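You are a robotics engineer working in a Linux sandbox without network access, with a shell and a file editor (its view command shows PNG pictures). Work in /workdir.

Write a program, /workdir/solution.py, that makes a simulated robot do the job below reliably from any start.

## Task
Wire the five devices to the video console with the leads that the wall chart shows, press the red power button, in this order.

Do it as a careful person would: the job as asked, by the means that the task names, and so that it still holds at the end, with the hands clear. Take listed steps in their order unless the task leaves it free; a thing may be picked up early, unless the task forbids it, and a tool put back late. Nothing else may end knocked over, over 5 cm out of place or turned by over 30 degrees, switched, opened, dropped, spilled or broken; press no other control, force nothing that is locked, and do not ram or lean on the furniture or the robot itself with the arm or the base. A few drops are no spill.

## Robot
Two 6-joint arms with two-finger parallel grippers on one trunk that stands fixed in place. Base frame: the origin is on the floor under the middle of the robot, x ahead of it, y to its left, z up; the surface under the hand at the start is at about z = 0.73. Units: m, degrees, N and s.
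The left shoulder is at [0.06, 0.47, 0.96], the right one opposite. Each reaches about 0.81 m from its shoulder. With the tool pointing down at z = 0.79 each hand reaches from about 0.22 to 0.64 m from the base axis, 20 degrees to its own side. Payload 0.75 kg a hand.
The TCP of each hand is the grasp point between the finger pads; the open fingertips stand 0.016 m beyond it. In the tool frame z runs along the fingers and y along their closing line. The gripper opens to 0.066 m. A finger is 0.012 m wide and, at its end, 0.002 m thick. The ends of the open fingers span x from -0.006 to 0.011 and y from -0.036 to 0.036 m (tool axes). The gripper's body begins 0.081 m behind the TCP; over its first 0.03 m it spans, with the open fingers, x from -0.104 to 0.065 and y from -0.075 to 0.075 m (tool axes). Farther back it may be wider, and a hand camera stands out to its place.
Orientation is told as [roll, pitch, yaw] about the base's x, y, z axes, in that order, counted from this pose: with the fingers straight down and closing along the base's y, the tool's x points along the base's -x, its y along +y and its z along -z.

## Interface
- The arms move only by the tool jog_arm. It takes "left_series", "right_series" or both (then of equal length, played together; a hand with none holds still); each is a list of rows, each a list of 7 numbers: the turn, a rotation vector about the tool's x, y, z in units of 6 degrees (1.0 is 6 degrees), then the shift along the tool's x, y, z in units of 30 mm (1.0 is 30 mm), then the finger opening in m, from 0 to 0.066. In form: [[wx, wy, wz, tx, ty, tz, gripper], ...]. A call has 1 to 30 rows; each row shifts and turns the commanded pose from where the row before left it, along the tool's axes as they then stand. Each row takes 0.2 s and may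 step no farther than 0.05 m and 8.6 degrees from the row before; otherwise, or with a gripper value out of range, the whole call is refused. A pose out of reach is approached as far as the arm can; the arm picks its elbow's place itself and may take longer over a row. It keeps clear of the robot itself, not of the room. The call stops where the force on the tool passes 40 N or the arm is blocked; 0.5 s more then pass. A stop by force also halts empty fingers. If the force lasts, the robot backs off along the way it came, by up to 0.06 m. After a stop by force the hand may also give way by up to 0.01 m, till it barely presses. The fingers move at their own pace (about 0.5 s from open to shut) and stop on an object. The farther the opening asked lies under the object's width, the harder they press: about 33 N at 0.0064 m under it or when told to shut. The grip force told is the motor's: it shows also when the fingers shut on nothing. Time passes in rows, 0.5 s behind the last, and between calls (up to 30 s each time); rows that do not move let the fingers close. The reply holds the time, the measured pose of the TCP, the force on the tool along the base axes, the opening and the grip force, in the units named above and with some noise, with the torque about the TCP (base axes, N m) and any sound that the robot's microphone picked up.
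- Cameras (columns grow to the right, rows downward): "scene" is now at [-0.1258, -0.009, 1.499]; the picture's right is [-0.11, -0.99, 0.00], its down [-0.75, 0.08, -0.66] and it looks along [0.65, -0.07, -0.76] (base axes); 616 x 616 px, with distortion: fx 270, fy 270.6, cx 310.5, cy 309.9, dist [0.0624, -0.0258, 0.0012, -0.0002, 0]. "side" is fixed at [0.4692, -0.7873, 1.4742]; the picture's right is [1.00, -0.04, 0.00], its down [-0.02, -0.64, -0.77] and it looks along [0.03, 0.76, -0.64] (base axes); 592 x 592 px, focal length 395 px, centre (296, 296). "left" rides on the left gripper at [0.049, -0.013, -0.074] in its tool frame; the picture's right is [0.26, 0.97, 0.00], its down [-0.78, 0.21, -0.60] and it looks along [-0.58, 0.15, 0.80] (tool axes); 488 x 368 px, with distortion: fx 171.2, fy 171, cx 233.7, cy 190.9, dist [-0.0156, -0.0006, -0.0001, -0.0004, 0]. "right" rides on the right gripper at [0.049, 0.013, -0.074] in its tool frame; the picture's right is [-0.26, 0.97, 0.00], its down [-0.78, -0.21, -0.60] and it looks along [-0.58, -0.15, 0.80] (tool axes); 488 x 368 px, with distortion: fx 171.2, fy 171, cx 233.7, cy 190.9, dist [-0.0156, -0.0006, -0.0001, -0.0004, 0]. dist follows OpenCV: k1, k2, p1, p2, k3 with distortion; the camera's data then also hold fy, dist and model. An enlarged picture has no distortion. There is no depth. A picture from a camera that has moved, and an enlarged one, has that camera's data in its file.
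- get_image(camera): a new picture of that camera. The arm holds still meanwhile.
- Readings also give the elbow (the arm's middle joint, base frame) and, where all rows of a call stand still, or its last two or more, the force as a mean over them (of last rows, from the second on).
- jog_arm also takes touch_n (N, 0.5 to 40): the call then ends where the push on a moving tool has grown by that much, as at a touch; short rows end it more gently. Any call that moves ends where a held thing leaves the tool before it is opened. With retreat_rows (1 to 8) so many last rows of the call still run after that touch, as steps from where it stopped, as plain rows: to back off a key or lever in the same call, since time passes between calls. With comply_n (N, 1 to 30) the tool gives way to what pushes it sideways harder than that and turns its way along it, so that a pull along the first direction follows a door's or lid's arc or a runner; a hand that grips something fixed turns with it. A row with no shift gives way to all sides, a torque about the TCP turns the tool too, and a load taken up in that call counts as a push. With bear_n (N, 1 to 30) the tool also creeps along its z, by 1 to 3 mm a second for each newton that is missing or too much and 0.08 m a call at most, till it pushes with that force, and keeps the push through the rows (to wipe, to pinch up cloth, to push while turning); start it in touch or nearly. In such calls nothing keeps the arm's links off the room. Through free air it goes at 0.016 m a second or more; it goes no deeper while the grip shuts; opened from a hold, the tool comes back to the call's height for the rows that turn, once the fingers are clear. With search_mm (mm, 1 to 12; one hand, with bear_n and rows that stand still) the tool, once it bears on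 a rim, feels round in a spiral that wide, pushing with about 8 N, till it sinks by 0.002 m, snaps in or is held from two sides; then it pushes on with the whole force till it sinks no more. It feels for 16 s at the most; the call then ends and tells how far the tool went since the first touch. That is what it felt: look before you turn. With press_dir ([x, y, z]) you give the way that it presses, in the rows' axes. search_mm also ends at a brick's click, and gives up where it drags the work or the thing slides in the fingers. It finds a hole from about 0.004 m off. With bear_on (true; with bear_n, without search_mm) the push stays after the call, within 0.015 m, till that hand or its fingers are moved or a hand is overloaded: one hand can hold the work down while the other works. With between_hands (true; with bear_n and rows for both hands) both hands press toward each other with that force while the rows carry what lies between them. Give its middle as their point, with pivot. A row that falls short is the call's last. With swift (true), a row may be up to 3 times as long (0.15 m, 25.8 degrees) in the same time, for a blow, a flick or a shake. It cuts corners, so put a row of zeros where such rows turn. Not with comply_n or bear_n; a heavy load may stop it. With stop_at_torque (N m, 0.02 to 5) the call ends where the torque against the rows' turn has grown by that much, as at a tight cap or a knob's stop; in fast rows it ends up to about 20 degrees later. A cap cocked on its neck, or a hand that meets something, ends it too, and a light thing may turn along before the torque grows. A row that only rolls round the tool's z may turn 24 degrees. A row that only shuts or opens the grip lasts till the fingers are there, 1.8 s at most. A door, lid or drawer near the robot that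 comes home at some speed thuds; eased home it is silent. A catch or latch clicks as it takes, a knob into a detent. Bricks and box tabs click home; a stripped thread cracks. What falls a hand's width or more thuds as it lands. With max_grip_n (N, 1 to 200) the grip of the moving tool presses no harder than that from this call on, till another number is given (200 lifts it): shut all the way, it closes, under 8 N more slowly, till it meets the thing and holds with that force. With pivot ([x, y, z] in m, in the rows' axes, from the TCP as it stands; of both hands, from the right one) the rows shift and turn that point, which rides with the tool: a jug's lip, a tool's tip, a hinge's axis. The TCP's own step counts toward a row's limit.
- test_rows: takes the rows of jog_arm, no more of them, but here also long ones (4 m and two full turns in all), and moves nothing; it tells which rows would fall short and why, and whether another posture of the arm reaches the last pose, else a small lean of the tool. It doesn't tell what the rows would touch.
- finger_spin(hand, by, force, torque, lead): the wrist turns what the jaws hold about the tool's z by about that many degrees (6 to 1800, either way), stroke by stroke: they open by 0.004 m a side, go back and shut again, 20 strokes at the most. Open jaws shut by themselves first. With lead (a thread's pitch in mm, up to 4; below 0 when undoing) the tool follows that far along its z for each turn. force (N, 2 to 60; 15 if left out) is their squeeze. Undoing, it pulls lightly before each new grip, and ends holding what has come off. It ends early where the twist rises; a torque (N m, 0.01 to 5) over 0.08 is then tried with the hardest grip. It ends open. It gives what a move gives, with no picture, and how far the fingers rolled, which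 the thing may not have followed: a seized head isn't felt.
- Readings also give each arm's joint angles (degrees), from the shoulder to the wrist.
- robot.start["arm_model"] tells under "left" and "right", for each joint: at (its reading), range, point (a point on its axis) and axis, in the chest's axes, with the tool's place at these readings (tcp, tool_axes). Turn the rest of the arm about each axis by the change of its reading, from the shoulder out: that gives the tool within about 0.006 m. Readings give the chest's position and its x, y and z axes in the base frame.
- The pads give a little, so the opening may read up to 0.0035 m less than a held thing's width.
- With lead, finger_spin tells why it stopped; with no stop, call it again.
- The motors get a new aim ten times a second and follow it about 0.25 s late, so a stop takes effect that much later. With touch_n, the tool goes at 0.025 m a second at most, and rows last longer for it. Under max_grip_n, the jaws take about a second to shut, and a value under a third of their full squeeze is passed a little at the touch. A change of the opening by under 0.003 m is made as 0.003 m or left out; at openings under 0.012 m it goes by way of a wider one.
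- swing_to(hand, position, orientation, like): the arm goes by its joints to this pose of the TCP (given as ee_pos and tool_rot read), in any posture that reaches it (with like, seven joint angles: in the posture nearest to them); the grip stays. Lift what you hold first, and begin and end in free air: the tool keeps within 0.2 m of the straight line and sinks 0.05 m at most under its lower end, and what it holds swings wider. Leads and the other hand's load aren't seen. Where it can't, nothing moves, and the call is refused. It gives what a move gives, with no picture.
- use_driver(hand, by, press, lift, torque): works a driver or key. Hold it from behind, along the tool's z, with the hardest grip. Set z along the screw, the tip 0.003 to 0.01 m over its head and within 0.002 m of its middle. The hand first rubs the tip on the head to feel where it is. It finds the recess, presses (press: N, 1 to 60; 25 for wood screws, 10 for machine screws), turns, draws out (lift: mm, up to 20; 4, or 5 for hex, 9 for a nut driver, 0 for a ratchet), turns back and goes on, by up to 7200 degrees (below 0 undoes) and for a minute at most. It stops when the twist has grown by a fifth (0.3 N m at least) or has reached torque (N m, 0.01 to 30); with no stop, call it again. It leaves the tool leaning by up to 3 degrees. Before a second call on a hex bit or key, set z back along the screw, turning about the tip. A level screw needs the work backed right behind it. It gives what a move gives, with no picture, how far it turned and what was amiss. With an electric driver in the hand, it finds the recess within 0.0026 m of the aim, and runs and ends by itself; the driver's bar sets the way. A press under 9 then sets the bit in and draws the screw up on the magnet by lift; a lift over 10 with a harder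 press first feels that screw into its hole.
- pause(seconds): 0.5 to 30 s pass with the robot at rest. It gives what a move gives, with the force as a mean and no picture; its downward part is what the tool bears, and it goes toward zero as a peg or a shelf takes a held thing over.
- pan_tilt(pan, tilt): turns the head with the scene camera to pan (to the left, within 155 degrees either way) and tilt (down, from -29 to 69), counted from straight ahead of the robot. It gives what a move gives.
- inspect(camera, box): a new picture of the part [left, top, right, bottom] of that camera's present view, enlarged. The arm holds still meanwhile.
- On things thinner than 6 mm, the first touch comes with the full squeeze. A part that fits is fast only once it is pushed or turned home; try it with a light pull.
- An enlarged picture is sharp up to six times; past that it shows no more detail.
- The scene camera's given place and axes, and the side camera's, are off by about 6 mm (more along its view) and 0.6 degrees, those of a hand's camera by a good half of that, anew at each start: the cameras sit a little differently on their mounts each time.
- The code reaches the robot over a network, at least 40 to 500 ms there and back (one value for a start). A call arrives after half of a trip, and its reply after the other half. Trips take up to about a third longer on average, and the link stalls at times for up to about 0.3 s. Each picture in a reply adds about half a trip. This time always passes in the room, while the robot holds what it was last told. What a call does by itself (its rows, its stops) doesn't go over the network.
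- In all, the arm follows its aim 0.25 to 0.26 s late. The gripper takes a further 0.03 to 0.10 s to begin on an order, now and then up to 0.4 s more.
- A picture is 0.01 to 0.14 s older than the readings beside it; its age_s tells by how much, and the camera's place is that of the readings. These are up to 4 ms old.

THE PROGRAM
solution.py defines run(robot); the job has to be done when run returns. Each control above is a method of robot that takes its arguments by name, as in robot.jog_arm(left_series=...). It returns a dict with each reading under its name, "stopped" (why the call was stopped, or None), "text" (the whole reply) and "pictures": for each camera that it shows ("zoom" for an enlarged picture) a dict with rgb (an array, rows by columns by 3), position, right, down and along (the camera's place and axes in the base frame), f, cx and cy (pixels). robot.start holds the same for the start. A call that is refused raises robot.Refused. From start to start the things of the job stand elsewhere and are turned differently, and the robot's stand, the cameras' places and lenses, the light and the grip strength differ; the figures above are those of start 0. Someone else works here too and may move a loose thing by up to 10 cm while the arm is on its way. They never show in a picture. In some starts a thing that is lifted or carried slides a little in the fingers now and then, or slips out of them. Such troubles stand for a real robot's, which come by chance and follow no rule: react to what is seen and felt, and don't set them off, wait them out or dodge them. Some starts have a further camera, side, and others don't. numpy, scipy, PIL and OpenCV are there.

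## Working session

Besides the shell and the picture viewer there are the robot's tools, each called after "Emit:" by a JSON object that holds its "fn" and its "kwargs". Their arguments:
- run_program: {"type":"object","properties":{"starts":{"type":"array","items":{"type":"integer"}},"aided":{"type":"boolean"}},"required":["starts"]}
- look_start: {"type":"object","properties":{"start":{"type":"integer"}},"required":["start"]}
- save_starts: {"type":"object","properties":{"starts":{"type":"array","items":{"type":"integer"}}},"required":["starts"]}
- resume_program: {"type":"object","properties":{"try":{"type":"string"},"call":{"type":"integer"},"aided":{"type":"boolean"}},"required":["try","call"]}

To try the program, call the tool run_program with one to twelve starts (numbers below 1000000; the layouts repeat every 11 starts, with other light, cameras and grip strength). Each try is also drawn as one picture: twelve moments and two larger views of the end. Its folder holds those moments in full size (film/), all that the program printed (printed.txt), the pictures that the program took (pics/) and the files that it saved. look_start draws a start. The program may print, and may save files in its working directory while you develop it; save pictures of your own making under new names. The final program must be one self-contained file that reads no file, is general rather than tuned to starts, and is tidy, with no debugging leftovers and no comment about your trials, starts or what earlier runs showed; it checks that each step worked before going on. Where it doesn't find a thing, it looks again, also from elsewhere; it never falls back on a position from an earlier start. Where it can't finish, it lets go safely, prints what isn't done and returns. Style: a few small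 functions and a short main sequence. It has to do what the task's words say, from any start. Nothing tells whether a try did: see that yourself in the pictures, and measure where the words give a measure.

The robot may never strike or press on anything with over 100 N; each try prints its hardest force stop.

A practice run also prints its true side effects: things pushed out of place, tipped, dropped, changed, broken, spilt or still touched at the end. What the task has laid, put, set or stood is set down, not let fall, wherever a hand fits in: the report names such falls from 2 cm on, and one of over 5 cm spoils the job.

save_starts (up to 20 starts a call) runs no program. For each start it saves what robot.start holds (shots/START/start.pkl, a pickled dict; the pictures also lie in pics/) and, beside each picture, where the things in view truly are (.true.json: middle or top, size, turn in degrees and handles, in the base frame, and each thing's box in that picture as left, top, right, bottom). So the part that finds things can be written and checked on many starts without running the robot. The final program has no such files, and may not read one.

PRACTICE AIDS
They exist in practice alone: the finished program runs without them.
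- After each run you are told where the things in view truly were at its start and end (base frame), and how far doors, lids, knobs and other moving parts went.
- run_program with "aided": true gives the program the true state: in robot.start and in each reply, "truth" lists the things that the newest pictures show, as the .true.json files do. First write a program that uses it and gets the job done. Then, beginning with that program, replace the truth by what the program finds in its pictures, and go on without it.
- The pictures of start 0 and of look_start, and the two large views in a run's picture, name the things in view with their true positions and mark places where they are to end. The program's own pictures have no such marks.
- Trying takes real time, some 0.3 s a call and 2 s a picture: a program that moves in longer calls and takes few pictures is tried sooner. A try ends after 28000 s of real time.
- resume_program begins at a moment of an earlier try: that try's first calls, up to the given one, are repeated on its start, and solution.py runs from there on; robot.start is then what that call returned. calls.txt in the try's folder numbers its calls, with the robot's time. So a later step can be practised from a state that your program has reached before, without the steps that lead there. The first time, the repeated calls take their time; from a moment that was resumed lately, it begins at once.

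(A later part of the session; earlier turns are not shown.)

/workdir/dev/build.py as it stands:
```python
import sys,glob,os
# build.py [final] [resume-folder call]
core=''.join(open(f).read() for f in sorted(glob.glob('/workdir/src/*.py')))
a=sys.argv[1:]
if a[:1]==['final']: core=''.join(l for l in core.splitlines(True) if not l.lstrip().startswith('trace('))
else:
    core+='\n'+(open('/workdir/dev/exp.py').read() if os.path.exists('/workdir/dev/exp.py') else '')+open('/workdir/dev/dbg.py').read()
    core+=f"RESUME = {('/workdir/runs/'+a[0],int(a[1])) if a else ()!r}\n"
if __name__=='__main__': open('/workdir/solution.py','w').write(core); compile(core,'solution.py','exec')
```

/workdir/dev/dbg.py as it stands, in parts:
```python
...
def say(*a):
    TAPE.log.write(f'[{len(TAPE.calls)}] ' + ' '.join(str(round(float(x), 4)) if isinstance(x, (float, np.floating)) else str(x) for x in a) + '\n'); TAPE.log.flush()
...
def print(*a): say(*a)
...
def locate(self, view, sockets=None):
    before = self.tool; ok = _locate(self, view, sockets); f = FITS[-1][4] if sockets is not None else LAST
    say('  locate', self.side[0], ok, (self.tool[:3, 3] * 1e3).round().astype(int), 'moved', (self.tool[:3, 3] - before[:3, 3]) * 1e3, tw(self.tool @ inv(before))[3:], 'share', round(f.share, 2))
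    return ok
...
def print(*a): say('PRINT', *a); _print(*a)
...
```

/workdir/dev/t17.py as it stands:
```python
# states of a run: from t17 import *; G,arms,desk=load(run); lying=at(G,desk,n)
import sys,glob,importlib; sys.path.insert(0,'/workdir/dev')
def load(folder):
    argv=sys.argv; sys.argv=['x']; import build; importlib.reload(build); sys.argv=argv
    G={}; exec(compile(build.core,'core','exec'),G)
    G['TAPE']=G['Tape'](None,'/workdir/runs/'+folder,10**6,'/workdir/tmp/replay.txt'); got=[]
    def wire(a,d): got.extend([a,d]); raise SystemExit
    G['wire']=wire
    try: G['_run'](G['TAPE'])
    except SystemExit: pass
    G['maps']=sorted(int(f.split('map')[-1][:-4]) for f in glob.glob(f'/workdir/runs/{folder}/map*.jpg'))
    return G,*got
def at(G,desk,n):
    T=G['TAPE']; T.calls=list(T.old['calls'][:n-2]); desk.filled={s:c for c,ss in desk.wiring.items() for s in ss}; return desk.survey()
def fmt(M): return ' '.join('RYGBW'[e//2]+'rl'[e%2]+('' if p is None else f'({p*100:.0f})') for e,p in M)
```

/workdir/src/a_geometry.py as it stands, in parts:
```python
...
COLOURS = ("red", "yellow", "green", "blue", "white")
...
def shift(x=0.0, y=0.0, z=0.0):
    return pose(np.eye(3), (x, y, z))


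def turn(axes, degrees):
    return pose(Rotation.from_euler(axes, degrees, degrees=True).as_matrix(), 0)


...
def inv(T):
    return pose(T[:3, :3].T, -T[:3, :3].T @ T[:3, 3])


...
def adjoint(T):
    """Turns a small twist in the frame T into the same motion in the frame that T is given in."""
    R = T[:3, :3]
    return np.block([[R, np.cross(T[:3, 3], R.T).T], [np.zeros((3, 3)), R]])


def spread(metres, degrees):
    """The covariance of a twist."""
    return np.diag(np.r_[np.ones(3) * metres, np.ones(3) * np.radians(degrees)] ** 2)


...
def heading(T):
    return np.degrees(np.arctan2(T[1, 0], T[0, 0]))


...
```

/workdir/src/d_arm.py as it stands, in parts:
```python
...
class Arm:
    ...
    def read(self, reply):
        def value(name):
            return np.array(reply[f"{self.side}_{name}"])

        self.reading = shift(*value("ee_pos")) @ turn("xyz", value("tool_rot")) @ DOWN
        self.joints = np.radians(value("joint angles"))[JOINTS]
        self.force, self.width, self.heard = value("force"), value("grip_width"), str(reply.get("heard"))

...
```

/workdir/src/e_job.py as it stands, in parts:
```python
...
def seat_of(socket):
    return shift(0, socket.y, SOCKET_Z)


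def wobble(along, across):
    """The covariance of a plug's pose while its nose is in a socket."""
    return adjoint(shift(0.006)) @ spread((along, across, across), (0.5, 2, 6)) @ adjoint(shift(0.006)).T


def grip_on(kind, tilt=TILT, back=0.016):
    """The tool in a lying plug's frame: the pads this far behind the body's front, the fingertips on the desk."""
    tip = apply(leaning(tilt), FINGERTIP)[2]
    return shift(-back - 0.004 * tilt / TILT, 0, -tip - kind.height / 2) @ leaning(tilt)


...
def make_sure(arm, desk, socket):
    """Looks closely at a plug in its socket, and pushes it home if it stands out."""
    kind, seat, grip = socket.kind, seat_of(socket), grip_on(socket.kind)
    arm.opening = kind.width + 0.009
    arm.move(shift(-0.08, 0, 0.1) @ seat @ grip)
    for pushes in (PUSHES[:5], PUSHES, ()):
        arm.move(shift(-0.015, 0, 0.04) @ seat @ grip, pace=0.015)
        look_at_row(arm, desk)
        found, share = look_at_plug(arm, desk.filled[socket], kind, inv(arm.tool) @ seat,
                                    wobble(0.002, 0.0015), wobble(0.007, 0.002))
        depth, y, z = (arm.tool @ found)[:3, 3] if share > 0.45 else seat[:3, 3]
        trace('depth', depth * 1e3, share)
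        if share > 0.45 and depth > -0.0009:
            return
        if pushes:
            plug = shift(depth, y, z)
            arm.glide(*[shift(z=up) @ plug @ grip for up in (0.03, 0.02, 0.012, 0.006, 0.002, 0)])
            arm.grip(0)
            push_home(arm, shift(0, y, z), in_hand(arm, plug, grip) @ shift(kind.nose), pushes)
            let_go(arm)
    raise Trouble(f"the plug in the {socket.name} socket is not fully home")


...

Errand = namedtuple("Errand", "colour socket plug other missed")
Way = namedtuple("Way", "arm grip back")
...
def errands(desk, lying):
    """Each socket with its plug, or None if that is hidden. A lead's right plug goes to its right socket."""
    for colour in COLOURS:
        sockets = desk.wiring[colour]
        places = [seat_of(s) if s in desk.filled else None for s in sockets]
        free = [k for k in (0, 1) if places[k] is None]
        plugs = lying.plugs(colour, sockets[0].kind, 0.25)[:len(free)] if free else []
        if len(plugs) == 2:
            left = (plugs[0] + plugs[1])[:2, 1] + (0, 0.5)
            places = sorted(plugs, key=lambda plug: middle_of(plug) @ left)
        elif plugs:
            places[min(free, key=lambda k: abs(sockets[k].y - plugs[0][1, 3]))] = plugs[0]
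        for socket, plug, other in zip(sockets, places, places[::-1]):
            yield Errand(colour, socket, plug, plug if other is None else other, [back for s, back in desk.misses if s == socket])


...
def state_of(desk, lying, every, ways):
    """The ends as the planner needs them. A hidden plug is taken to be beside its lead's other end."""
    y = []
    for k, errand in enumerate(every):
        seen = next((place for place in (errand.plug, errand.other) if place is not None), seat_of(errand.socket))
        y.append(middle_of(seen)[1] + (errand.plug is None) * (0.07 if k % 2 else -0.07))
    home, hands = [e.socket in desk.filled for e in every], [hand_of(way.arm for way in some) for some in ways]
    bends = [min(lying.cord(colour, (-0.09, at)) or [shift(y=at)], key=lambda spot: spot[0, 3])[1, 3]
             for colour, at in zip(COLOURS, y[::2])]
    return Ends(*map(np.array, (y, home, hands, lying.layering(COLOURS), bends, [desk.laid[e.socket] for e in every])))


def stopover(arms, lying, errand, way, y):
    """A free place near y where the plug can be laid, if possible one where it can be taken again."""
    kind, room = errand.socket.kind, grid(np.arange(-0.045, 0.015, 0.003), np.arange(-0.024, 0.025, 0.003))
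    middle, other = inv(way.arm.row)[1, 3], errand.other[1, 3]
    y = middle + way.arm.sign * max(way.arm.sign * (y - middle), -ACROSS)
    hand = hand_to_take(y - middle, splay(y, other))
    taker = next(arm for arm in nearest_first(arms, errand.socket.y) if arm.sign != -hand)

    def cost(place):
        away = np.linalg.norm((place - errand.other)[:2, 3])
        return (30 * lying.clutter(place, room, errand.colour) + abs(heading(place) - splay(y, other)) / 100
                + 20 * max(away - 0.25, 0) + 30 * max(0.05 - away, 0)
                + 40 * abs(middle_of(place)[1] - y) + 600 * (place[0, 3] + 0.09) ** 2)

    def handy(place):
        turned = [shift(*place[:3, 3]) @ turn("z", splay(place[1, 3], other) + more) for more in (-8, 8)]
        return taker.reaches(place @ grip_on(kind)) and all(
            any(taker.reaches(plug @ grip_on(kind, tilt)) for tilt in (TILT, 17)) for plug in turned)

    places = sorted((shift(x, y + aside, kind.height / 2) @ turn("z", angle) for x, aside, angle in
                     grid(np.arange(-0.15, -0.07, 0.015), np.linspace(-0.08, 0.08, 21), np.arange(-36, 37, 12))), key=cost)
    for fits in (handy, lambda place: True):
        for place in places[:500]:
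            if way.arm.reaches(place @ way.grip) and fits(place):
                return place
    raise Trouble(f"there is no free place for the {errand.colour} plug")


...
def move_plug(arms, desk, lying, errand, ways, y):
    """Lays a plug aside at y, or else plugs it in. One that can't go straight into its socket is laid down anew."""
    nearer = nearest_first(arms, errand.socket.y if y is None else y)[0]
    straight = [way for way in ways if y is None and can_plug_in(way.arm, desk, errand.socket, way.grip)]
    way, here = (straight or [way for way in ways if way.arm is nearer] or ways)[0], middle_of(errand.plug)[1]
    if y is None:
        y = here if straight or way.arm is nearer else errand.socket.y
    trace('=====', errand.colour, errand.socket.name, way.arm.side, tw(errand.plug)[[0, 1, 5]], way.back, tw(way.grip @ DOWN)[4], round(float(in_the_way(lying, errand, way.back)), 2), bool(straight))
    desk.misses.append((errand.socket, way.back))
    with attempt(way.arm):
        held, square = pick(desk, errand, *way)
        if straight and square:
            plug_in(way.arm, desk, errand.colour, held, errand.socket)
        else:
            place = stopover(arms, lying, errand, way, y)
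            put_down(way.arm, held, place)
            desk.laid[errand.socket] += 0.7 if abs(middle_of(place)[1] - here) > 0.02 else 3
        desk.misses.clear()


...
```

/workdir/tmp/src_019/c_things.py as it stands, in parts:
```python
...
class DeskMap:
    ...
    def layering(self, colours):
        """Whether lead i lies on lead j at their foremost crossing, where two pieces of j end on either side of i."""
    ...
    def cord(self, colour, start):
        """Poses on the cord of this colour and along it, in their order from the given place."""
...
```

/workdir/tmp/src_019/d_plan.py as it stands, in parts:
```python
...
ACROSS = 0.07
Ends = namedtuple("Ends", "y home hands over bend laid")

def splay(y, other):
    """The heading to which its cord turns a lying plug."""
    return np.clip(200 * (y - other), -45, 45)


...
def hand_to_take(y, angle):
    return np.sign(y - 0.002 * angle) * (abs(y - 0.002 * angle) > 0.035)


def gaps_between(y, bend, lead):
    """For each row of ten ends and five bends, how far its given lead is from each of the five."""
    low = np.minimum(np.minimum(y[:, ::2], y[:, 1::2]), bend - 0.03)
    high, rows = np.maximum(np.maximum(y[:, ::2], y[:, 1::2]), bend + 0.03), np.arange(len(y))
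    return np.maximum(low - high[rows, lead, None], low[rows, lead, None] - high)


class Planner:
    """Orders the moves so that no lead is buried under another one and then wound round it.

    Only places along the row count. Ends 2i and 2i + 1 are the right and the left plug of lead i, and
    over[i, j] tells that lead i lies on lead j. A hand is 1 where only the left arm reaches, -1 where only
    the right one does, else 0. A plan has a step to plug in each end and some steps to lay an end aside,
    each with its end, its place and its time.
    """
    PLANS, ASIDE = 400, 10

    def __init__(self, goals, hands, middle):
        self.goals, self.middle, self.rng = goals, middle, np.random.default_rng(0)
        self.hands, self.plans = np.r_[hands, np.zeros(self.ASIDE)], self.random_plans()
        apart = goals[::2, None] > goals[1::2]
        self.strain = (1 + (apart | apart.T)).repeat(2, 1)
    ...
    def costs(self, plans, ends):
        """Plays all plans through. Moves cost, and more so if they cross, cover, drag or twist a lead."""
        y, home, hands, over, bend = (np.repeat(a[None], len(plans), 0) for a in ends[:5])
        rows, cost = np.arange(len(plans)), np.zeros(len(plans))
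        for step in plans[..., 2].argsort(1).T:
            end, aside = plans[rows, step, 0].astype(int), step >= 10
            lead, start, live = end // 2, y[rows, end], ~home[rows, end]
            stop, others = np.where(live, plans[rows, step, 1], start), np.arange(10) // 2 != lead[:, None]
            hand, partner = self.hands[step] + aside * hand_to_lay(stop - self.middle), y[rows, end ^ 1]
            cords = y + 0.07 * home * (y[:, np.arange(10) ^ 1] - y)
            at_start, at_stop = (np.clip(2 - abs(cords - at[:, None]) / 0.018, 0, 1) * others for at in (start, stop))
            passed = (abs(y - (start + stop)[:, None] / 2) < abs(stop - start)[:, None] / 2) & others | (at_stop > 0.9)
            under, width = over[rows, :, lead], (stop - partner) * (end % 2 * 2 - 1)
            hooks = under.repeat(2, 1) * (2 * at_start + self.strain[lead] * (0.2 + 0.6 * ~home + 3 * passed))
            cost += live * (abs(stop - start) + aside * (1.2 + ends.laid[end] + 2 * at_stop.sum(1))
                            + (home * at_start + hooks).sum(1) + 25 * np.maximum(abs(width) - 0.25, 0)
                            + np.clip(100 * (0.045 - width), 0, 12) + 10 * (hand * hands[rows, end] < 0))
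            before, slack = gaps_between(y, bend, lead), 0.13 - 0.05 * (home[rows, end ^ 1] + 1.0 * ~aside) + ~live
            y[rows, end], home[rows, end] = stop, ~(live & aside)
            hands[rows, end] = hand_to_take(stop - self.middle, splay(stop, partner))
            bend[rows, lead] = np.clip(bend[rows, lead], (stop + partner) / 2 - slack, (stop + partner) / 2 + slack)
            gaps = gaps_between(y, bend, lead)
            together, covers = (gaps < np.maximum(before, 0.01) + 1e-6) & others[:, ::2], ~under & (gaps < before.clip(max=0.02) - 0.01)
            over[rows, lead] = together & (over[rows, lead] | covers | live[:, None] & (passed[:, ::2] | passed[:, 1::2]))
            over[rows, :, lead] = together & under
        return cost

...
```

```bash
cd /workdir && python3 - <<'E'
p='dev/dbg.py'; s=open(p).read(); s=s.replace("say('  locate', self.side[0], ok,","say('  locate', self.side[0], bool(ok > .55),"); open(p,'w').write(s)
p='src/d_plan.py'; s=open(p).read()
s=s.replace('''def splay(y, other):
    """The heading to which its cord turns a lying plug."""
    return np.clip(200 * (y - other), -45, 45)
''','''def splay(y, bend):
    """The heading to which its cord turns a lying plug: away from the lead's bend."""
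    return np.clip(np.degrees(np.arctan2(y - bend, 0.18)), -50, 50)


def dragged(bend, y, partner, plugged):
    """Where a lead's bend comes to lie when its ends go to these places, so many of them into sockets."""
    middle, slack = (y + partner) / 2, 0.13 - 0.05 * plugged
    return np.clip(bend, middle - slack, middle + slack)
''')
old=s[s.index("            before, slack = gaps_between"):s.index("            gaps = gaps_between(y, bend, lead)")]
s=s.replace(old,'''            before, was = gaps_between(y, bend, lead), bend[rows, lead]
            now = np.where(live, dragged(was, stop, partner, home[rows, end ^ 1] + 1.0 * ~aside), was)
            y[rows, end], home[rows, end], bend[rows, lead] = stop, ~(live & aside), now
            hands[rows, end], turned = (hand_to_take(at - self.middle, splay(at, now)) for at in (stop, partner))
            hands[rows, end ^ 1] = np.where(abs(now - was) > 0.02, turned, hands[rows, end ^ 1])
''')
s=s.replace('''    Only places along the row count. Ends 2i and 2i + 1 are the right and the left plug of lead i, and
    over[i, j] tells that lead i lies on lead j. A hand is 1 where only the left arm reaches, -1 where only
    the right one does, else 0. A plan has a step to plug in each end and some steps to lay an end aside,
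    each with its end, its place and its time.''','''    Only places along the row count. Ends 2i and 2i + 1 are the right and the left plug of lead i, bend[i] is
    where its cord turns round, and over[i, j] tells that it lies on lead j. A hand is 1 where only the left
    arm reaches, -1 where only the right one does, else 0. A plan has a step to plug in each end and some
    steps to lay an end aside, each with its end, its place and its time.''')
open(p,'w').write(s)
p='src/e_job.py'; s=open(p).read()
s=s.replace('"colour socket plug other missed"','"colour socket plug other bend missed"')
s=s.replace('''        for socket, plug, other in zip(sockets, places, places[::-1]):
            yield Errand(colour, socket, plug, plug if other is None else other, [back for s, back in desk.misses if s == socket])
''','''        known = next((place for place in places if place is not None), seat_of(sockets[0]))
        bend = min(lying.cord(colour, (-0.09, known[1, 3])) or [known], key=lambda spot: spot[0, 3])[1, 3]
        for socket, plug, other in zip(sockets, places, places[::-1]):
            missed = [back for s, back in desk.misses if s == socket]
            yield Errand(colour, socket, plug, plug if other is None else other, bend, missed)
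''')
s=s.replace('''    bends = [min(lying.cord(colour, (-0.09, at)) or [shift(y=at)], key=lambda spot: spot[0, 3])[1, 3]
             for colour, at in zip(COLOURS, y[::2])]
    return Ends(*map(np.array, (y, home, hands, lying.layering(COLOURS), bends, [desk.laid[e.socket] for e in every])))
''','''    bends, laid = [e.bend for e in every[::2]], [desk.laid[e.socket] for e in every]
    return Ends(*map(np.array, (y, home, hands, lying.layering(COLOURS), bends, laid)))
''')
s=s.replace("def stopover(arms, lying, errand, way, y):","def stopover(arms, desk, lying, errand, way, y):").replace("place = stopover(arms, lying, errand, way, y)","place = stopover(arms, desk, lying, errand, way, y)")
s=s.replace('''    middle, other = inv(way.arm.row)[1, 3], errand.other[1, 3]
    y = middle + way.arm.sign * max(way.arm.sign * (y - middle), -ACROSS)
    hand = hand_to_take(y - middle, splay(y, other))
''','''    middle = inv(desk.row)[1, 3]
    y = middle + way.arm.sign * max(way.arm.sign * (y - middle), -ACROSS)
    bend = dragged(errand.bend, y, errand.other[1, 3], errand.colour in desk.filled.values())
    hand = hand_to_take(y - middle, splay(y, bend))
''')
s=s.replace("abs(heading(place) - splay(y, other)) / 100","abs(heading(place) - splay(y, bend)) / 100").replace('turn("z", splay(place[1, 3], other) + more)','turn("z", splay(place[1, 3], bend) + more)')
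s=s.replace("> 0.02 else 3\n","> 0.02 else 5\n")
s=s.replace('''def wobble(along, across):
    """The covariance of a plug's pose while its nose is in a socket."""
    return adjoint(shift(0.006)) @ spread((along, across, across), (0.5, 2, 6)) @ adjoint(shift(0.006)).T


''','')
s=s.replace('''    kind, seat, grip = socket.kind, seat_of(socket), grip_on(socket.kind)
''','''    kind, seat, grip, nose = socket.kind, seat_of(socket), grip_on(socket.kind), adjoint(shift(0.006))
    likely, possible = (nose @ spread(metres, (0.5, 2, 6)) @ nose.T
                        for metres in ((0.002, 0.0015, 0.0015), (0.007, 0.002, 0.002)))
''')
s=s.replace('''inv(arm.tool) @ seat,
                                    wobble(0.002, 0.0015), wobble(0.007, 0.002))''','''inv(arm.tool) @ seat, likely, possible)''')
open(p,'w').write(s)
E
cat dev/t11.py; grep -n "laid" src/*.py
```

```text
import sys; sys.path.insert(0,'dev'); a=sys.argv[1:]; sys.argv=['x']
import build,time,pickle; C=[]; trace=lambda *a:C.append(a[1]); exec(build.core.split('# ======================= development only')[0])
S=pickle.load(open('tmp/scenefits.pkl','rb'))
W=dict(red=[PORTS[0],DEVICES[1]],yellow=[PORTS[1],DEVICES[0]],green=[DEVICES[2],PORTS[3]],blue=[DEVICES[3],PORTS[2]],white=[DEVICES[4],PORTS[4]])
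socks=[s for c in COLOURS for s in W[c]]
def setup(s):
    d=pickle.load(open(f'runs/007_start{s}/survey.pkl','rb')); T,g=S[s]; V=[View(d[k]['pictures']['zoom'],g) for k in('left','right')]
    m=DeskMap(V,T,(-.33,-.46),(0,.39),.0055)
    class R: start=pickle.load(open(f'shots/{s}/start.pkl','rb'))
    desk=Desk.__new__(Desk); desk.wiring,desk.filled=W,{}; row=V[0].pose@T; desk.row=shift(*row[:3,3])@turn('z',heading(row))
    arms=[Arm(R,k) for k in('left','right')]
    for arm in arms: arm.row=desk.row
    desk.laid,desk.misses=Counter(),[]; every=list(errands(desk,m)); hands=[hand_of(arm for arm in arms if can_plug_in(arm,desk,s,grip_on(s.kind))) for s in socks]
    return state_of(desk,m,every,[grips(arms,desk,m,e) for e in every]),hands,inv(desk.row)[1,3]
if __name__=='__main__':
  for s in map(int,a) if a else range(11):
    E,hands,mid=setup(s); y=E.y
    print(s,f'mid {mid*100:.0f}',' '.join(COLOURS[i][0]+'>'+COLOURS[j][0] for i,j in np.argwhere(E.over)),' '.join(f"{'rygbw'[k]}{y[2*k+1]*100:.0f}{'R=L'[E.hands[2*k+1]+1]},{y[2*k]*100:.0f}{'R=L'[E.hands[2*k]+1]}~{E.bend[k]*100:.0f}" for k in (0,2,1,4,3)),''.join('R=L'[h+1] for h in hands))
    for seed in (0,1):
        P=Planner(np.array([s.y for s in socks]),hands,mid); P.rng=np.random.default_rng(seed); t=time.time(); M=list(P.moves(E))
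        print('   ',round(C[-1],1),' '.join('RYGBW'[e//2]+'rl'[e%2]+('' if p is None else f'({p*100:.0f})') for e,p in M),round(time.time()-t,1))
src/d_plan.py:4:Ends = namedtuple("Ends", "y home hands over bend laid")
src/d_plan.py:68:            cost += live * (abs(stop - start) + aside * (1.2 + ends.laid[end] + 2 * at_stop.sum(1))
src/e_job.py:6:    It keeps track of the filled sockets, of how much each socket's plug has been laid about, and of the
src/e_job.py:11:        self.robot, self.gains, self.filled, self.laid, self.misses = robot, 1.0, {}, Counter(), []
src/e_job.py:383:    bends, laid = [e.bend for e in every[::2]], [desk.laid[e.socket] for e in every]
src/e_job.py:384:    return Ends(*map(np.array, (y, home, hands, lying.layering(COLOURS), bends, laid)))
src/e_job.py:388:    """A free place near y where the plug can be laid, if possible one where it can be taken again."""
src/e_job.py:426:    """Lays a plug aside at y, or else plugs it in. One that can't go straight into its socket is laid down anew."""
src/e_job.py:441:            desk.laid[errand.socket] += 0.7 if abs(middle_of(place)[1] - here) > 0.02 else 5
src/e_job.py:450:        desk.laid[errand.socket] += 0.7
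src/e_job.py:464:        if stuck and desk.laid[errand.socket] < 8 and free_plug(arms, desk, lying, errand):
```

```bash
cd /workdir && sed -i 's/desk.laid\[errand.socket\] < 8 and/desk.laid[errand.socket] < 14 and/' src/e_job.py && sed -i 's/desk.laid,desk.misses=Counter(),\[\]; every/desk.laid,desk.misses=Counter(),[]; every/' dev/t11.py && (OMP_NUM_THREADS=1 python3 dev/t11.py 0 1 2 3 4 5 > tmp/o0.txt 2>&1 &  OMP_NUM_THREADS=1 python3 dev/t11.py 6 7 8 9 10 > tmp/o1.txt 2>&1; wait); cat tmp/o0.txt tmp/o1.txt | cut -c1-200
```

```text
Still running in the background as job /tmp/bash_jobs.1000/fb790fea1ff3 (pid 6834).
```

```bash
cd /workdir; cat tmp/o0.txt tmp/o1.txt | cut -c1-200; top -bn1 | head -12
```

```text
6 mid -3 b>w r25L,18L~14 g12L,5L~2 y-2=,-10R~-3 w-15R,-22R~-26 b-29R,-35R~-25 LLLLRRRLRR
    24.9 Yl Gr(-6) Gl(-1) Yr(8) Wl Gr Gl Bl(-2) Br(-18) Bl(4) Bl Wr Yr Rr Rl Br 60.7
    24.1 Yl Gr(-6) Gl(-1) Yr(8) Wr(-26) Bl(-19) Br Wl Gr Gl Bl(4) Bl Yr Wr Rr Rl 58.9
7 mid -6 y>w r27L,20L~31 g12L,6L~1 y-3=,-10R~-11 w-12R,-18R~-19 b-27R,-34R~-43 LLLLRLRLRR
    18.4 Rl(32) Rr(28) Gl(10) Yl Yr(20) Wl Gr(-13) Gl Yr Gr Bl(1) Br Rr Rl Bl Wr 60.7
    19.3 Rl(32) Rr(28) Yl Yr(23) Wl Gr(-13) Gl Gr Bl(0) Yr Rr Rl Br Bl Wr 59.9
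8 mid 4 y>g w>b r27L,19L~23 g4=,-3=~6 y2=,-6R~-3 w-14R,-20R~-27 b-31R,-36R~-24 LL=LRRRRRR
    14.2 Rr Rl Wl Yl(20) Wr(-15) Yr(1) Bl(-19) Yl Br Yr(20) Wr Gr Gl Yr Bl 42.0
    16.0 Rr Wl Rl Wr(-16) Yl(20) Bl(-20) Yr Br Yl Wr Gr Gl Bl 57.8
9 mid -1 b>w r27L,20L~22 g11L,5L~18 y-2=,-9R~-5 w-15R,-21R~-27 b-29R,-36R~-33 LLLLRRR=RR
    16.2 Yl(0) Yr(-3) Gr(-7) Wl Bl(-17) Wr Gl(4) Gr Rr Br Rl Gl Yl Yr Bl 54.4
    16.3 Yl(0) Yr(-3) Gr(-7) Gl(4) Wl Bl(-17) Wr Gr Br Gl Rr Rl Yl Yr Bl 57.0
10 mid -1 w>y r31L,24L~26 g15L,8L~12 y0=,-5R~-13 w-12R,-21R~-19 b-26R,-33R~-29 LLLLRRR=RR
    18.5 Bl(-24) Br(-28) Wl Wr Yr(-3) Gr(-7) Gl(4) Gr Rr Rl Gl Yl Yr Bl Br 35.1
    17.9 Wr Wl(-30) Yr(-3) Gr(-7) Gl(4) Gr Rr Rl Gl Yl Yr Bl Wl Br 49.1
top - 07:58:48 up  8:16,  0 users,  load average: 1.72, 1.91, 1.75
Tasks: 84 total, 2 running, 82 sleep, 0 d-sleep, 0 stopped, 0 zombie
%Cpu(s): 51.2 us,  0.0 sy,  0.0 ni, 48.8 id,  0.0 wa,  0.0 hi,  0.0 si,  0.0 st 
MiB Mem :   3984.7 total,   3487.9 free,    396.7 used,    329.2 buff/cache     
MiB Swap:      0.0 total,      0.0 free,      0.0 used.   3588.1 avail Mem 

  PID USER      PR  NI    VIRT    RES    SHR S  %CPU  %MEM     TIME+ COMMAND
 6839 agent     20   0  507820 127160  52992 R 103.7   3.1   9:38.15 python3.13
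    1 root      10 -10   66784  14084   9968 S   0.0   0.3   1:50.11 process_a+
    2 root      20   0       0      0      0 S   0.0   0.0   0:00.01 kthreadd
    3 root      20   0       0      0      0 S   0.0   0.0   0:00.00 pool_work+
    4 root       0 -20       0      0      0 I   0.0   0.0   0:00.00 kworker/R+
```

```bash
cd /workdir && cat tmp/o0.txt | cut -c1-200; python3 dev/build.py && cp -r src tmp/src_020 && python3 - <<'E'
import sys; sys.path.insert(0,'dev')
from t17 import *
G,arms,desk=load('019_start37')
l=at(G,desk,G['maps'][0]); ev=list(G['errands'](desk,l)); w=[G['grips'](arms,desk,l,e) for e in ev]
print(G['state_of'](desk,l,ev,w))
print(G['tw'](G['stopover'](arms,desk,l,ev[4],w[4][0],-0.07)))
E
```

```text
0 mid -1  r30L,23L~21 g13L,6=~0 y-1=,-8R~-12 w-14R,-20R~-28 b-28R,-34R~-40 LLLLRRR=RR
    13.9 Gr(2) Gl(7) Rr Rl Yl Yr(20) Wl Gr Gl Bl Yr Wr(-29) Br Wr 61.2
    13.9 Gr(2) Gl(7) Rr Rl Yl Yr(20) Wl Gr Gl Bl Wr(-26) Br Wr Yr 57.1
1 mid -1 r>g r22L,16L~9 g11L,4L~16 y-1=,-8R~-12 w-16R,-23R~-25 b-30R,-37R~-33 LLLLRRR=RR
    23.2 Rr(14) Rl Yl Gr(-5) Gl(-1) Yr Wl Bl(-18) Rr Wr Br Gr Gl Bl 60.1
    21.0 Yr(-3) Gr(-7) Gl(4) Wl Bl(-19) Rr Wr Rl Br Gr Gl Yl Yr Bl 60.8
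2 mid -1 g>r g>y w>y r17L,11L~6 g11=,8=~-4 y-0=,-8R~-5 w-4R,-11R~-12 b-24R,-30R~-41 LLLLRRR=RR
    14.3 Bl(-18) Br Wr Wl(-28) Gr Yr(-3) Gl Rl Rr Yl Yr Bl Wl 53.3
    14.3 Bl(-18) Br Wr Wl(-28) Gr Yr(-3) Gl Rl Rr Yl Yr Bl Wl 59.8
3 mid -2 g>y r25L,18L~20 g10L,3=~8 y-1L,-8R~-0 w-14R,-21R~-13 b-27R,-34R~-22 LLLLRRR=RR
    17.6 Yr(-3) Wl Bl(-17) Wr(-30) Gr Gl(-7) Gl Br Rr Rl Yl Yr Bl Wr 61.7
    17.8 Yr(-3) Wl Gr Gl(2) Rr Gl Rl Yl Yr Bl Wr(-28) Br Wr 51.5
4 mid -1 r>g r26L,19L~14 g13L,7L~16 y1=,-6R~-8 w-14R,-21R~-18 b-30R,-37R~-34 LLLLRRR=RR
    21.3 Yr(-3) Gr(-7) Wl Gl(2) Rr Bl(-17) Wr Rl Gr Br Gl Yl Yr Bl 54.4
    20.7 Yl(3) Yr(-1) Wl Bl(-17) Wr Br Gr(-7) Gl(-4) Gr Rr Gl Rl Yl Yr Bl 45.2
5 mid -6 g>r g>y r26L,20L~12 g12L,8L~7 y1L,-6=~4 w-12=,-19R~-11 b-26R,-33R~-39 LLLLR=RLRR
    16.4 Wl Gr(-13) Gr Yr(-3) Gl Rr Rl Yl Yr Bl(0) Wr(-27) Br Bl Wr 58.5
    16.4 Wl Gr(-13) Gr Yr(-3) Gl Rr Rl Yl Yr Bl(0) Wr(-27) Br Bl Wr 58.9
Ends(y=array([ 0.20,  0.26, -0.06,  0.01,  0.07,  0.13, -0.37, -0.30, -0.21, -0.14]), home=array([False, False, False, False, False, False, False, False, False, False]), hands=array([ 1,  1, -1,  0,  1,  1, -1, -1, -1, -1]), over=array([[False, False,  True, False, False],
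       [False, False, False, False, False],
       [False, False, False, False, False],
       [False, False, False, False, False],
       [False, False, False, False, False]]), bend=array([ 0.14, -0.08,  0.16, -0.35, -0.19]), laid=array([ 0,  0,  0,  0,  0,  0,  0,  0,  0,  0]))
[-90.00 -38.00   6.00   0.00   0.00   0.00]
```

Emit:
{"fn": "run_program", "kwargs": {"starts": [45,13,25,27,28,19,31,32]}}

```text
start 45: the program ran to its end; ended at 1973 s after 887 calls; force stops 1, the hardest at 40 N; side effects: none; picture: runs/020_start45/film.png
truly, at the start (base frame, m): yellow lead middle [0.323, -0.09, 0.732]; yellow plug middle [0.422, -0.006, 0.736], turned -66.0 degrees; yellow plug middle [0.452, -0.071, 0.736], turned -66.0 degrees; red lead middle [0.301, 0.128, 0.734]; red plug middle [0.385, 0.228, 0.736], turned -56.0 degrees; red plug middle [0.425, 0.167, 0.736], turned -56.0 degrees; green lead middle [0.335, 0.144, 0.733]; green plug middle [0.466, 0.112, 0.736], turned -120.0 degrees; green plug middle [0.426, 0.05, 0.736], turned -115.0 degrees; blue lead middle [0.311, -0.323, 0.732]; blue plug middle [0.435, -0.29, 0.735], turned -83.0 degrees; blue plug middle [0.436, -0.362, 0.735], turned -95.0 degrees; white lead middle [0.317, -0.229, 0.732]; white plug middle [0.421, -0.152, 0.735], turned -68.0 degrees; white plug middle [0.447, -0.22, 0.735], turned -70.0 degrees; red power button middle [0.591, -0.063, 0.789], slid to -0.0 (shut 0.0, open 0.003)
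truly, at the end (base frame, m): yellow lead middle [0.4, 0.148, 0.74]; yellow plug middle [0.51, 0.262, 0.759], turned -89.0 degrees; yellow plug middle [0.511, 0.051, 0.758], turned -90.0 degrees; red lead middle [0.414, 0.092, 0.751]; red plug middle [0.51, 0.175, 0.758], turned -89.0 degrees; red plug middle [0.51, 0.095, 0.757], turned -90.0 degrees; green lead middle [0.439, -0.03, 0.744]; green plug middle [0.513, -0.037, 0.758], turned -90.0 degrees; green plug middle [0.513, -0.148, 0.758], turned -91.0 degrees; blue lead middle [0.399, -0.116, 0.744]; blue plug middle [0.51, 0.007, 0.758], turned -90.0 degrees; blue plug middle [0.511, -0.237, 0.758], turned -90.0 degrees; white lead middle [0.401, -0.206, 0.741]; white plug middle [0.511, -0.081, 0.758], turned -90.0 degrees; white plug middle [0.511, -0.33, 0.758], turned -90.0 degrees; red power button middle [0.591, -0.063, 0.789], slid to -0.0 (shut 0.0, open 0.003)
truly, parts that move: red power button slides from 0 (shut) to 3 (open) mm: -0 at the start, -0 to 2.1 on the way, -0 at the end
A step went wrong: the fingers shut on nothing.
A step went wrong: the fingers shut on nothing.
A step went wrong: the fingers shut on nothing.
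A step went wrong: the fingers shut on nothing.
A step went wrong: the fingers shut on nothing.
A step went wrong: the fingers shut on nothing.
A step went wrong: the fingers shut on nothing.
A step went wrong: the fingers shut on nothing.
A step went wrong: the yellow plug is no longer where it lay.
A step went wrong: the right arm was stopped in row 7 (right hand): the force on the tool passed its limit at 40 N (the readings are from after the stop); the commanded pose is now the measured one.
The five devices are wired and the console is on.

start 13: the program ran to its end; ended at 1558 s after 592 calls; force stops 0; side effects: none; picture: runs/020_start13/film.png
truly, at the start (base frame, m): yellow lead middle [0.331, -0.034, 0.733]; yellow plug middle [0.453, 0.004, 0.736], turned -92.0 degrees; yellow plug middle [0.459, -0.069, 0.736], turned -92.0 degrees; red lead middle [0.344, 0.085, 0.732]; red plug middle [0.431, 0.177, 0.735], turned -62.0 degrees; red plug middle [0.473, 0.119, 0.735], turned -58.0 degrees; green lead middle [0.294, 0.031, 0.734]; green plug middle [0.374, 0.117, 0.736], turned -63.0 degrees; green plug middle [0.426, 0.085, 0.739], turned -56.0 degrees; blue lead middle [0.27, -0.341, 0.732]; blue plug middle [0.352, -0.239, 0.735], turned -55.0 degrees; blue plug middle [0.393, -0.298, 0.735], turned -55.0 degrees; white lead middle [0.327, -0.098, 0.733]; white plug middle [0.432, -0.029, 0.735], turned -78.0 degrees; white plug middle [0.463, -0.103, 0.735], turned -80.0 degrees; red power button middle [0.591, -0.063, 0.789], slid to -0.0 (shut 0.0, open 0.003)
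truly, at the end (base frame, m): yellow lead middle [0.411, 0.137, 0.742]; yellow plug middle [0.511, 0.262, 0.758], turned -89.0 degrees; yellow plug middle [0.511, 0.051, 0.758], turned -90.0 degrees; red lead middle [0.393, 0.146, 0.74]; red plug middle [0.51, 0.175, 0.758], turned -90.0 degrees; red plug middle [0.51, 0.095, 0.758], turned -90.0 degrees; green lead middle [0.45, -0.018, 0.746]; green plug middle [0.513, -0.037, 0.758], turned -90.0 degrees; green plug middle [0.513, -0.148, 0.758], turned -91.0 degrees; blue lead middle [0.4, -0.116, 0.742]; blue plug middle [0.51, 0.007, 0.758], turned -90.0 degrees; blue plug middle [0.51, -0.237, 0.758], turned -91.0 degrees; white lead middle [0.4, -0.206, 0.743]; white plug middle [0.511, -0.081, 0.758], turned -90.0 degrees; white plug middle [0.511, -0.33, 0.758], turned -90.0 degrees; red power button middle [0.591, -0.063, 0.789], slid to -0.0 (shut 0.0, open 0.003)
truly, parts that move: red power button slides from 0 (shut) to 3 (open) mm: -0 at the start, -0 to 1.9 on the way, -0 at the end
A step went wrong: the fingers shut on nothing.
The five devices are wired and the console is on.

start 25: the program ran to its end; ended at 1224 s after 479 calls; force stops 0; side effects: none; picture: runs/020_start25/film.png
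truly, at the start (base frame, m): yellow lead middle [0.346, -0.007, 0.733]; yellow plug middle [0.476, -0.004, 0.736], turned -106.0 degrees; yellow plug middle [0.459, -0.074, 0.736], turned -106.0 degrees; red lead middle [0.345, 0.219, 0.732]; red plug middle [0.47, 0.255, 0.735], turned -90.0 degrees; red plug middle [0.47, 0.183, 0.735], turned -90.0 degrees; green lead middle [0.271, 0.055, 0.733]; green plug middle [0.393, 0.108, 0.736], turned -83.0 degrees; green plug middle [0.401, 0.036, 0.737], turned -83.0 degrees; blue lead middle [0.269, -0.266, 0.732]; blue plug middle [0.399, -0.261, 0.735], turned -104.0 degrees; blue plug middle [0.382, -0.331, 0.735], turned -104.0 degrees; white lead middle [0.307, -0.153, 0.732]; white plug middle [0.436, -0.133, 0.735], turned -97.0 degrees; white plug middle [0.427, -0.204, 0.735], turned -97.0 degrees; red power button middle [0.591, -0.063, 0.789], slid to -0.0 (shut 0.0, open 0.003)
truly, at the end (base frame, m): yellow lead middle [0.395, 0.157, 0.745]; yellow plug middle [0.511, 0.262, 0.758], turned -90.0 degrees; yellow plug middle [0.511, 0.051, 0.758], turned -90.0 degrees; red lead middle [0.387, 0.139, 0.742]; red plug middle [0.51, 0.175, 0.758], turned -90.0 degrees; red plug middle [0.51, 0.095, 0.758], turned -90.0 degrees; green lead middle [0.388, -0.101, 0.742]; green plug middle [0.513, -0.037, 0.758], turned -90.0 degrees; green plug middle [0.513, -0.148, 0.758], turned -90.0 degrees; blue lead middle [0.399, -0.116, 0.746]; blue plug middle [0.51, 0.007, 0.757], turned -89.0 degrees; blue plug middle [0.51, -0.237, 0.758], turned -90.0 degrees; white lead middle [0.401, -0.205, 0.742]; white plug middle [0.51, -0.081, 0.758], turned -90.0 degrees; white plug middle [0.51, -0.33, 0.757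], turned -90.0 degrees; red power button middle [0.591, -0.063, 0.789], slid to -0.0 (shut 0.0, open 0.003)
truly, parts that move: red power button slides from 0 (shut) to 3 (open) mm: -0 at the start, -0 to 3 on the way, -0 at the end
The five devices are wired and the console is on.

start 27: the program ran to its end; ended at 1183 s after 533 calls; force stops 0; side effects: none; picture: runs/020_start27/film.png
truly, at the start (base frame, m): yellow lead middle [0.315, 0.082, 0.732]; yellow plug middle [0.444, 0.069, 0.736], turned -113.0 degrees; yellow plug middle [0.417, 0.001, 0.736], turned -112.0 degrees; red lead middle [0.35, 0.217, 0.732]; red plug middle [0.434, 0.322, 0.735], turned -53.0 degrees; red plug middle [0.468, 0.26, 0.735], turned -56.0 degrees; green lead middle [0.321, 0.137, 0.736]; green plug middle [0.433, 0.182, 0.736], turned -85.0 degrees; green plug middle [0.459, 0.136, 0.736], turned -81.0 degrees; blue lead middle [0.269, -0.285, 0.732]; blue plug middle [0.371, -0.205, 0.735], turned -68.0 degrees; blue plug middle [0.398, -0.271, 0.735], turned -68.0 degrees; white lead middle [0.278, -0.093, 0.732]; white plug middle [0.405, -0.064, 0.735], turned -93.0 degrees; white plug middle [0.401, -0.136, 0.735], turned -93.0 degrees; red power button middle [0.591, -0.013, 0.789], slid to -0.0 (shut 0.0, open 0.003)
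truly, at the end (base frame, m): yellow lead middle [0.395, 0.207, 0.746]; yellow plug middle [0.511, 0.312, 0.758], turned -90.0 degrees; yellow plug middle [0.51, 0.101, 0.759], turned -90.0 degrees; red lead middle [0.387, 0.188, 0.742]; red plug middle [0.51, 0.225, 0.758], turned -90.0 degrees; red plug middle [0.51, 0.145, 0.758], turned -90.0 degrees; green lead middle [0.388, -0.051, 0.742]; green plug middle [0.513, 0.013, 0.758], turned -89.0 degrees; green plug middle [0.513, -0.098, 0.758], turned -90.0 degrees; blue lead middle [0.399, -0.065, 0.746]; blue plug middle [0.51, 0.057, 0.759], turned -89.0 degrees; blue plug middle [0.51, -0.187, 0.758], turned -90.0 degrees; white lead middle [0.401, -0.154, 0.742]; white plug middle [0.51, -0.031, 0.758], turned -90.0 degrees; white plug middle [0.511, -0.28, 0.758], turned -90.0 degrees; red power button middle [0.591, -0.013, 0.789], slid to -0.0 (shut 0.0, open 0.003)
truly, parts that move: red power button slides from 0 (shut) to 3 (open) mm: -0 at the start, -0 to 3 on the way, -0 at the end
A step went wrong: the left arm was stopped in row 9 (left hand): the held thing left the tool; the commanded pose is now the measured one.
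A step went wrong: the plug in the console MIC socket is not fully home.
The five devices are wired and the console is on.

start 28: the program ran to its end; ended at 1215 s after 533 calls; force stops 0; side effects: none; picture: runs/020_start28/film.png
truly, at the start (base frame, m): yellow lead middle [0.305, -0.047, 0.732]; yellow plug middle [0.431, -0.017, 0.736], turned -93.0 degrees; yellow plug middle [0.428, -0.089, 0.736], turned -93.0 degrees; red lead middle [0.301, 0.196, 0.732]; red plug middle [0.417, 0.256, 0.735], turned -79.0 degrees; red plug middle [0.431, 0.185, 0.735], turned -79.0 degrees; green lead middle [0.293, 0.071, 0.732]; green plug middle [0.411, 0.132, 0.736], turned -78.0 degrees; green plug middle [0.426, 0.062, 0.736], turned -78.0 degrees; blue lead middle [0.324, -0.273, 0.733]; blue plug middle [0.457, -0.287, 0.735], turned -108.0 degrees; blue plug middle [0.423, -0.35, 0.735], turned -111.0 degrees; white lead middle [0.291, -0.208, 0.733]; white plug middle [0.402, -0.14, 0.735], turned -73.0 degrees; white plug middle [0.422, -0.211, 0.735], turned -78.0 degrees; red power button middle [0.591, -0.063, 0.789], slid to -0.0 (shut 0.0, open 0.003)
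truly, at the end (base frame, m): yellow lead middle [0.395, 0.157, 0.744]; yellow plug middle [0.511, 0.262, 0.758], turned -90.0 degrees; yellow plug middle [0.511, 0.051, 0.757], turned -90.0 degrees; red lead middle [0.387, 0.141, 0.742]; red plug middle [0.51, 0.175, 0.758], turned -90.0 degrees; red plug middle [0.51, 0.095, 0.758], turned -90.0 degrees; green lead middle [0.387, -0.089, 0.742]; green plug middle [0.513, -0.037, 0.758], turned -90.0 degrees; green plug middle [0.513, -0.148, 0.758], turned -90.0 degrees; blue lead middle [0.399, -0.117, 0.745]; blue plug middle [0.51, 0.007, 0.758], turned -90.0 degrees; blue plug middle [0.51, -0.237, 0.758], turned -90.0 degrees; white lead middle [0.401, -0.205, 0.742]; white plug middle [0.511, -0.081, 0.758], turned -90.0 degrees; white plug middle [0.511, -0.33, 0.758], turned -90.0 degrees; red power button middle [0.591, -0.063, 0.789], slid to -0.0 (shut 0.0, open 0.003)
truly, parts that move: red power button slides from 0 (shut) to 3 (open) mm: -0 at the start, -0 to 2.3 on the way, -0 at the end
The five devices are wired and the console is on.

start 19: the program ran to its end; ended at 1053 s after 462 calls; force stops 0; side effects: none; picture: runs/020_start19/film.png
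truly, at the start (base frame, m): yellow lead middle [0.354, -0.071, 0.733]; yellow plug middle [0.476, -0.028, 0.736], turned -86.0 degrees; yellow plug middle [0.481, -0.1, 0.736], turned -86.0 degrees; red lead middle [0.355, 0.19, 0.732]; red plug middle [0.48, 0.224, 0.735], turned -91.0 degrees; red plug middle [0.479, 0.152, 0.735], turned -91.0 degrees; green lead middle [0.281, -0.028, 0.732]; green plug middle [0.411, 0.0, 0.736], turned -94.0 degrees; green plug middle [0.406, -0.072, 0.736], turned -94.0 degrees; blue lead middle [0.336, -0.31, 0.733]; blue plug middle [0.459, -0.351, 0.735], turned -118.0 degrees; blue plug middle [0.42, -0.41, 0.735], turned -126.0 degrees; white lead middle [0.278, -0.262, 0.733]; white plug middle [0.385, -0.182, 0.735], turned -66.0 degrees; white plug middle [0.4, -0.241, 0.736], turned -59.0 degrees; red power button middle [0.591, -0.113, 0.789], slid to -0.0 (shut 0.0, open 0.003)
truly, at the end (base frame, m): yellow lead middle [0.395, 0.106, 0.745]; yellow plug middle [0.511, 0.212, 0.758], turned -90.0 degrees; yellow plug middle [0.511, 0.001, 0.757], turned -89.0 degrees; red lead middle [0.387, 0.081, 0.742]; red plug middle [0.51, 0.125, 0.758], turned -90.0 degrees; red plug middle [0.51, 0.045, 0.758], turned -90.0 degrees; green lead middle [0.392, -0.166, 0.742]; green plug middle [0.513, -0.087, 0.758], turned -90.0 degrees; green plug middle [0.512, -0.198, 0.758], turned -90.0 degrees; blue lead middle [0.437, -0.203, 0.758]; blue plug middle [0.51, -0.044, 0.758], turned -89.0 degrees; blue plug middle [0.51, -0.287, 0.758], turned -90.0 degrees; white lead middle [0.424, -0.225, 0.748]; white plug middle [0.51, -0.131, 0.758], turned -90.0 degrees; white plug middle [0.51, -0.38, 0.758], turned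 -91.0 degrees; red power button middle [0.591, -0.113, 0.789], slid to -0.0 (shut 0.0, open 0.003)
truly, parts that move: red power button slides from 0 (shut) to 3 (open) mm: -0 at the start, -0 to 3 on the way, -0 at the end
The five devices are wired and the console is on.

start 31: the program ran to its end; ended at 1157 s after 483 calls; force stops 0; side effects: none; picture: runs/020_start31/film.png
truly, at the start (base frame, m): yellow lead middle [0.335, -0.047, 0.732]; yellow plug middle [0.461, -0.015, 0.736], turned -92.0 degrees; yellow plug middle [0.458, -0.087, 0.736], turned -92.0 degrees; red lead middle [0.286, 0.259, 0.733]; red plug middle [0.416, 0.276, 0.735], turned -95.0 degrees; red plug middle [0.403, 0.204, 0.735], turned -98.0 degrees; green lead middle [0.32, 0.158, 0.732]; green plug middle [0.448, 0.121, 0.736], turned -118.0 degrees; green plug middle [0.408, 0.06, 0.736], turned -125.0 degrees; blue lead middle [0.27, -0.296, 0.734]; blue plug middle [0.399, -0.282, 0.736], turned -98.0 degrees; blue plug middle [0.388, -0.352, 0.735], turned -102.0 degrees; white lead middle [0.319, -0.239, 0.732]; white plug middle [0.407, -0.142, 0.735], turned -58.0 degrees; white plug middle [0.445, -0.203, 0.735], turned -59.0 degrees; red power button middle [0.591, -0.063, 0.789], slid to -0.0 (shut 0.0, open 0.003)
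truly, at the end (base frame, m): yellow lead middle [0.394, 0.157, 0.745]; yellow plug middle [0.51, 0.262, 0.758], turned -90.0 degrees; yellow plug middle [0.511, 0.051, 0.758], turned -90.0 degrees; red lead middle [0.387, 0.141, 0.742]; red plug middle [0.51, 0.175, 0.758], turned -90.0 degrees; red plug middle [0.51, 0.095, 0.758], turned -90.0 degrees; green lead middle [0.387, -0.096, 0.742]; green plug middle [0.513, -0.037, 0.758], turned -90.0 degrees; green plug middle [0.513, -0.148, 0.758], turned -90.0 degrees; blue lead middle [0.399, -0.116, 0.746]; blue plug middle [0.51, 0.007, 0.758], turned -90.0 degrees; blue plug middle [0.51, -0.237, 0.758], turned -91.0 degrees; white lead middle [0.4, -0.204, 0.742]; white plug middle [0.511, -0.081, 0.758], turned -90.0 degrees; white plug middle [0.51, -0.329, 0.758], turned -91.0 degrees; red power button middle [0.591, -0.063, 0.789], slid to -0.0 (shut 0.0, open 0.003)
truly, parts that move: red power button slides from 0 (shut) to 3 (open) mm: -0 at the start, -0 to 1.6 on the way, -0 at the end
The five devices are wired and the console is on.

start 32: the program ran to its end; ended at 1292 s after 458 calls; force stops 0; side effects: none; picture: runs/020_start32/film.png
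truly, at the start (base frame, m): yellow lead middle [0.349, -0.092, 0.732]; yellow plug middle [0.427, 0.011, 0.736], turned -55.0 degrees; yellow plug middle [0.472, -0.046, 0.736], turned -52.0 degrees; red lead middle [0.356, 0.281, 0.732]; red plug middle [0.479, 0.322, 0.735], turned -88.0 degrees; red plug middle [0.482, 0.25, 0.735], turned -88.0 degrees; green lead middle [0.304, 0.104, 0.732]; green plug middle [0.426, 0.154, 0.736], turned -83.0 degrees; green plug middle [0.435, 0.083, 0.736], turned -83.0 degrees; blue lead middle [0.292, -0.265, 0.732]; blue plug middle [0.422, -0.254, 0.735], turned -101.0 degrees; blue plug middle [0.408, -0.324, 0.735], turned -101.0 degrees; white lead middle [0.277, -0.15, 0.734]; white plug middle [0.413, -0.118, 0.736], turned -93.0 degrees; white plug middle [0.388, -0.201, 0.735], turned -93.0 degrees; red power button middle [0.591, -0.063, 0.789], slid to -0.0 (shut 0.0, open 0.003)
truly, at the end (base frame, m): yellow lead middle [0.395, 0.157, 0.744]; yellow plug middle [0.511, 0.262, 0.758], turned -90.0 degrees; yellow plug middle [0.511, 0.051, 0.758], turned -89.0 degrees; red lead middle [0.387, 0.141, 0.741]; red plug middle [0.51, 0.175, 0.758], turned -90.0 degrees; red plug middle [0.51, 0.095, 0.758], turned -90.0 degrees; green lead middle [0.387, -0.091, 0.741]; green plug middle [0.513, -0.037, 0.758], turned -90.0 degrees; green plug middle [0.513, -0.148, 0.758], turned -90.0 degrees; blue lead middle [0.399, -0.115, 0.745]; blue plug middle [0.51, 0.007, 0.758], turned -90.0 degrees; blue plug middle [0.51, -0.237, 0.758], turned -90.0 degrees; white lead middle [0.401, -0.206, 0.744]; white plug middle [0.511, -0.081, 0.758], turned -90.0 degrees; white plug middle [0.51, -0.33, 0.758],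 turned -90.0 degrees; red power button middle [0.591, -0.063, 0.789], slid to -0.0 (shut 0.0, open 0.003)
truly, parts that move: red power button slides from 0 (shut) to 3 (open) mm: -0 at the start, -0 to 3 on the way, -0 at the end
The five devices are wired and the console is on.
```

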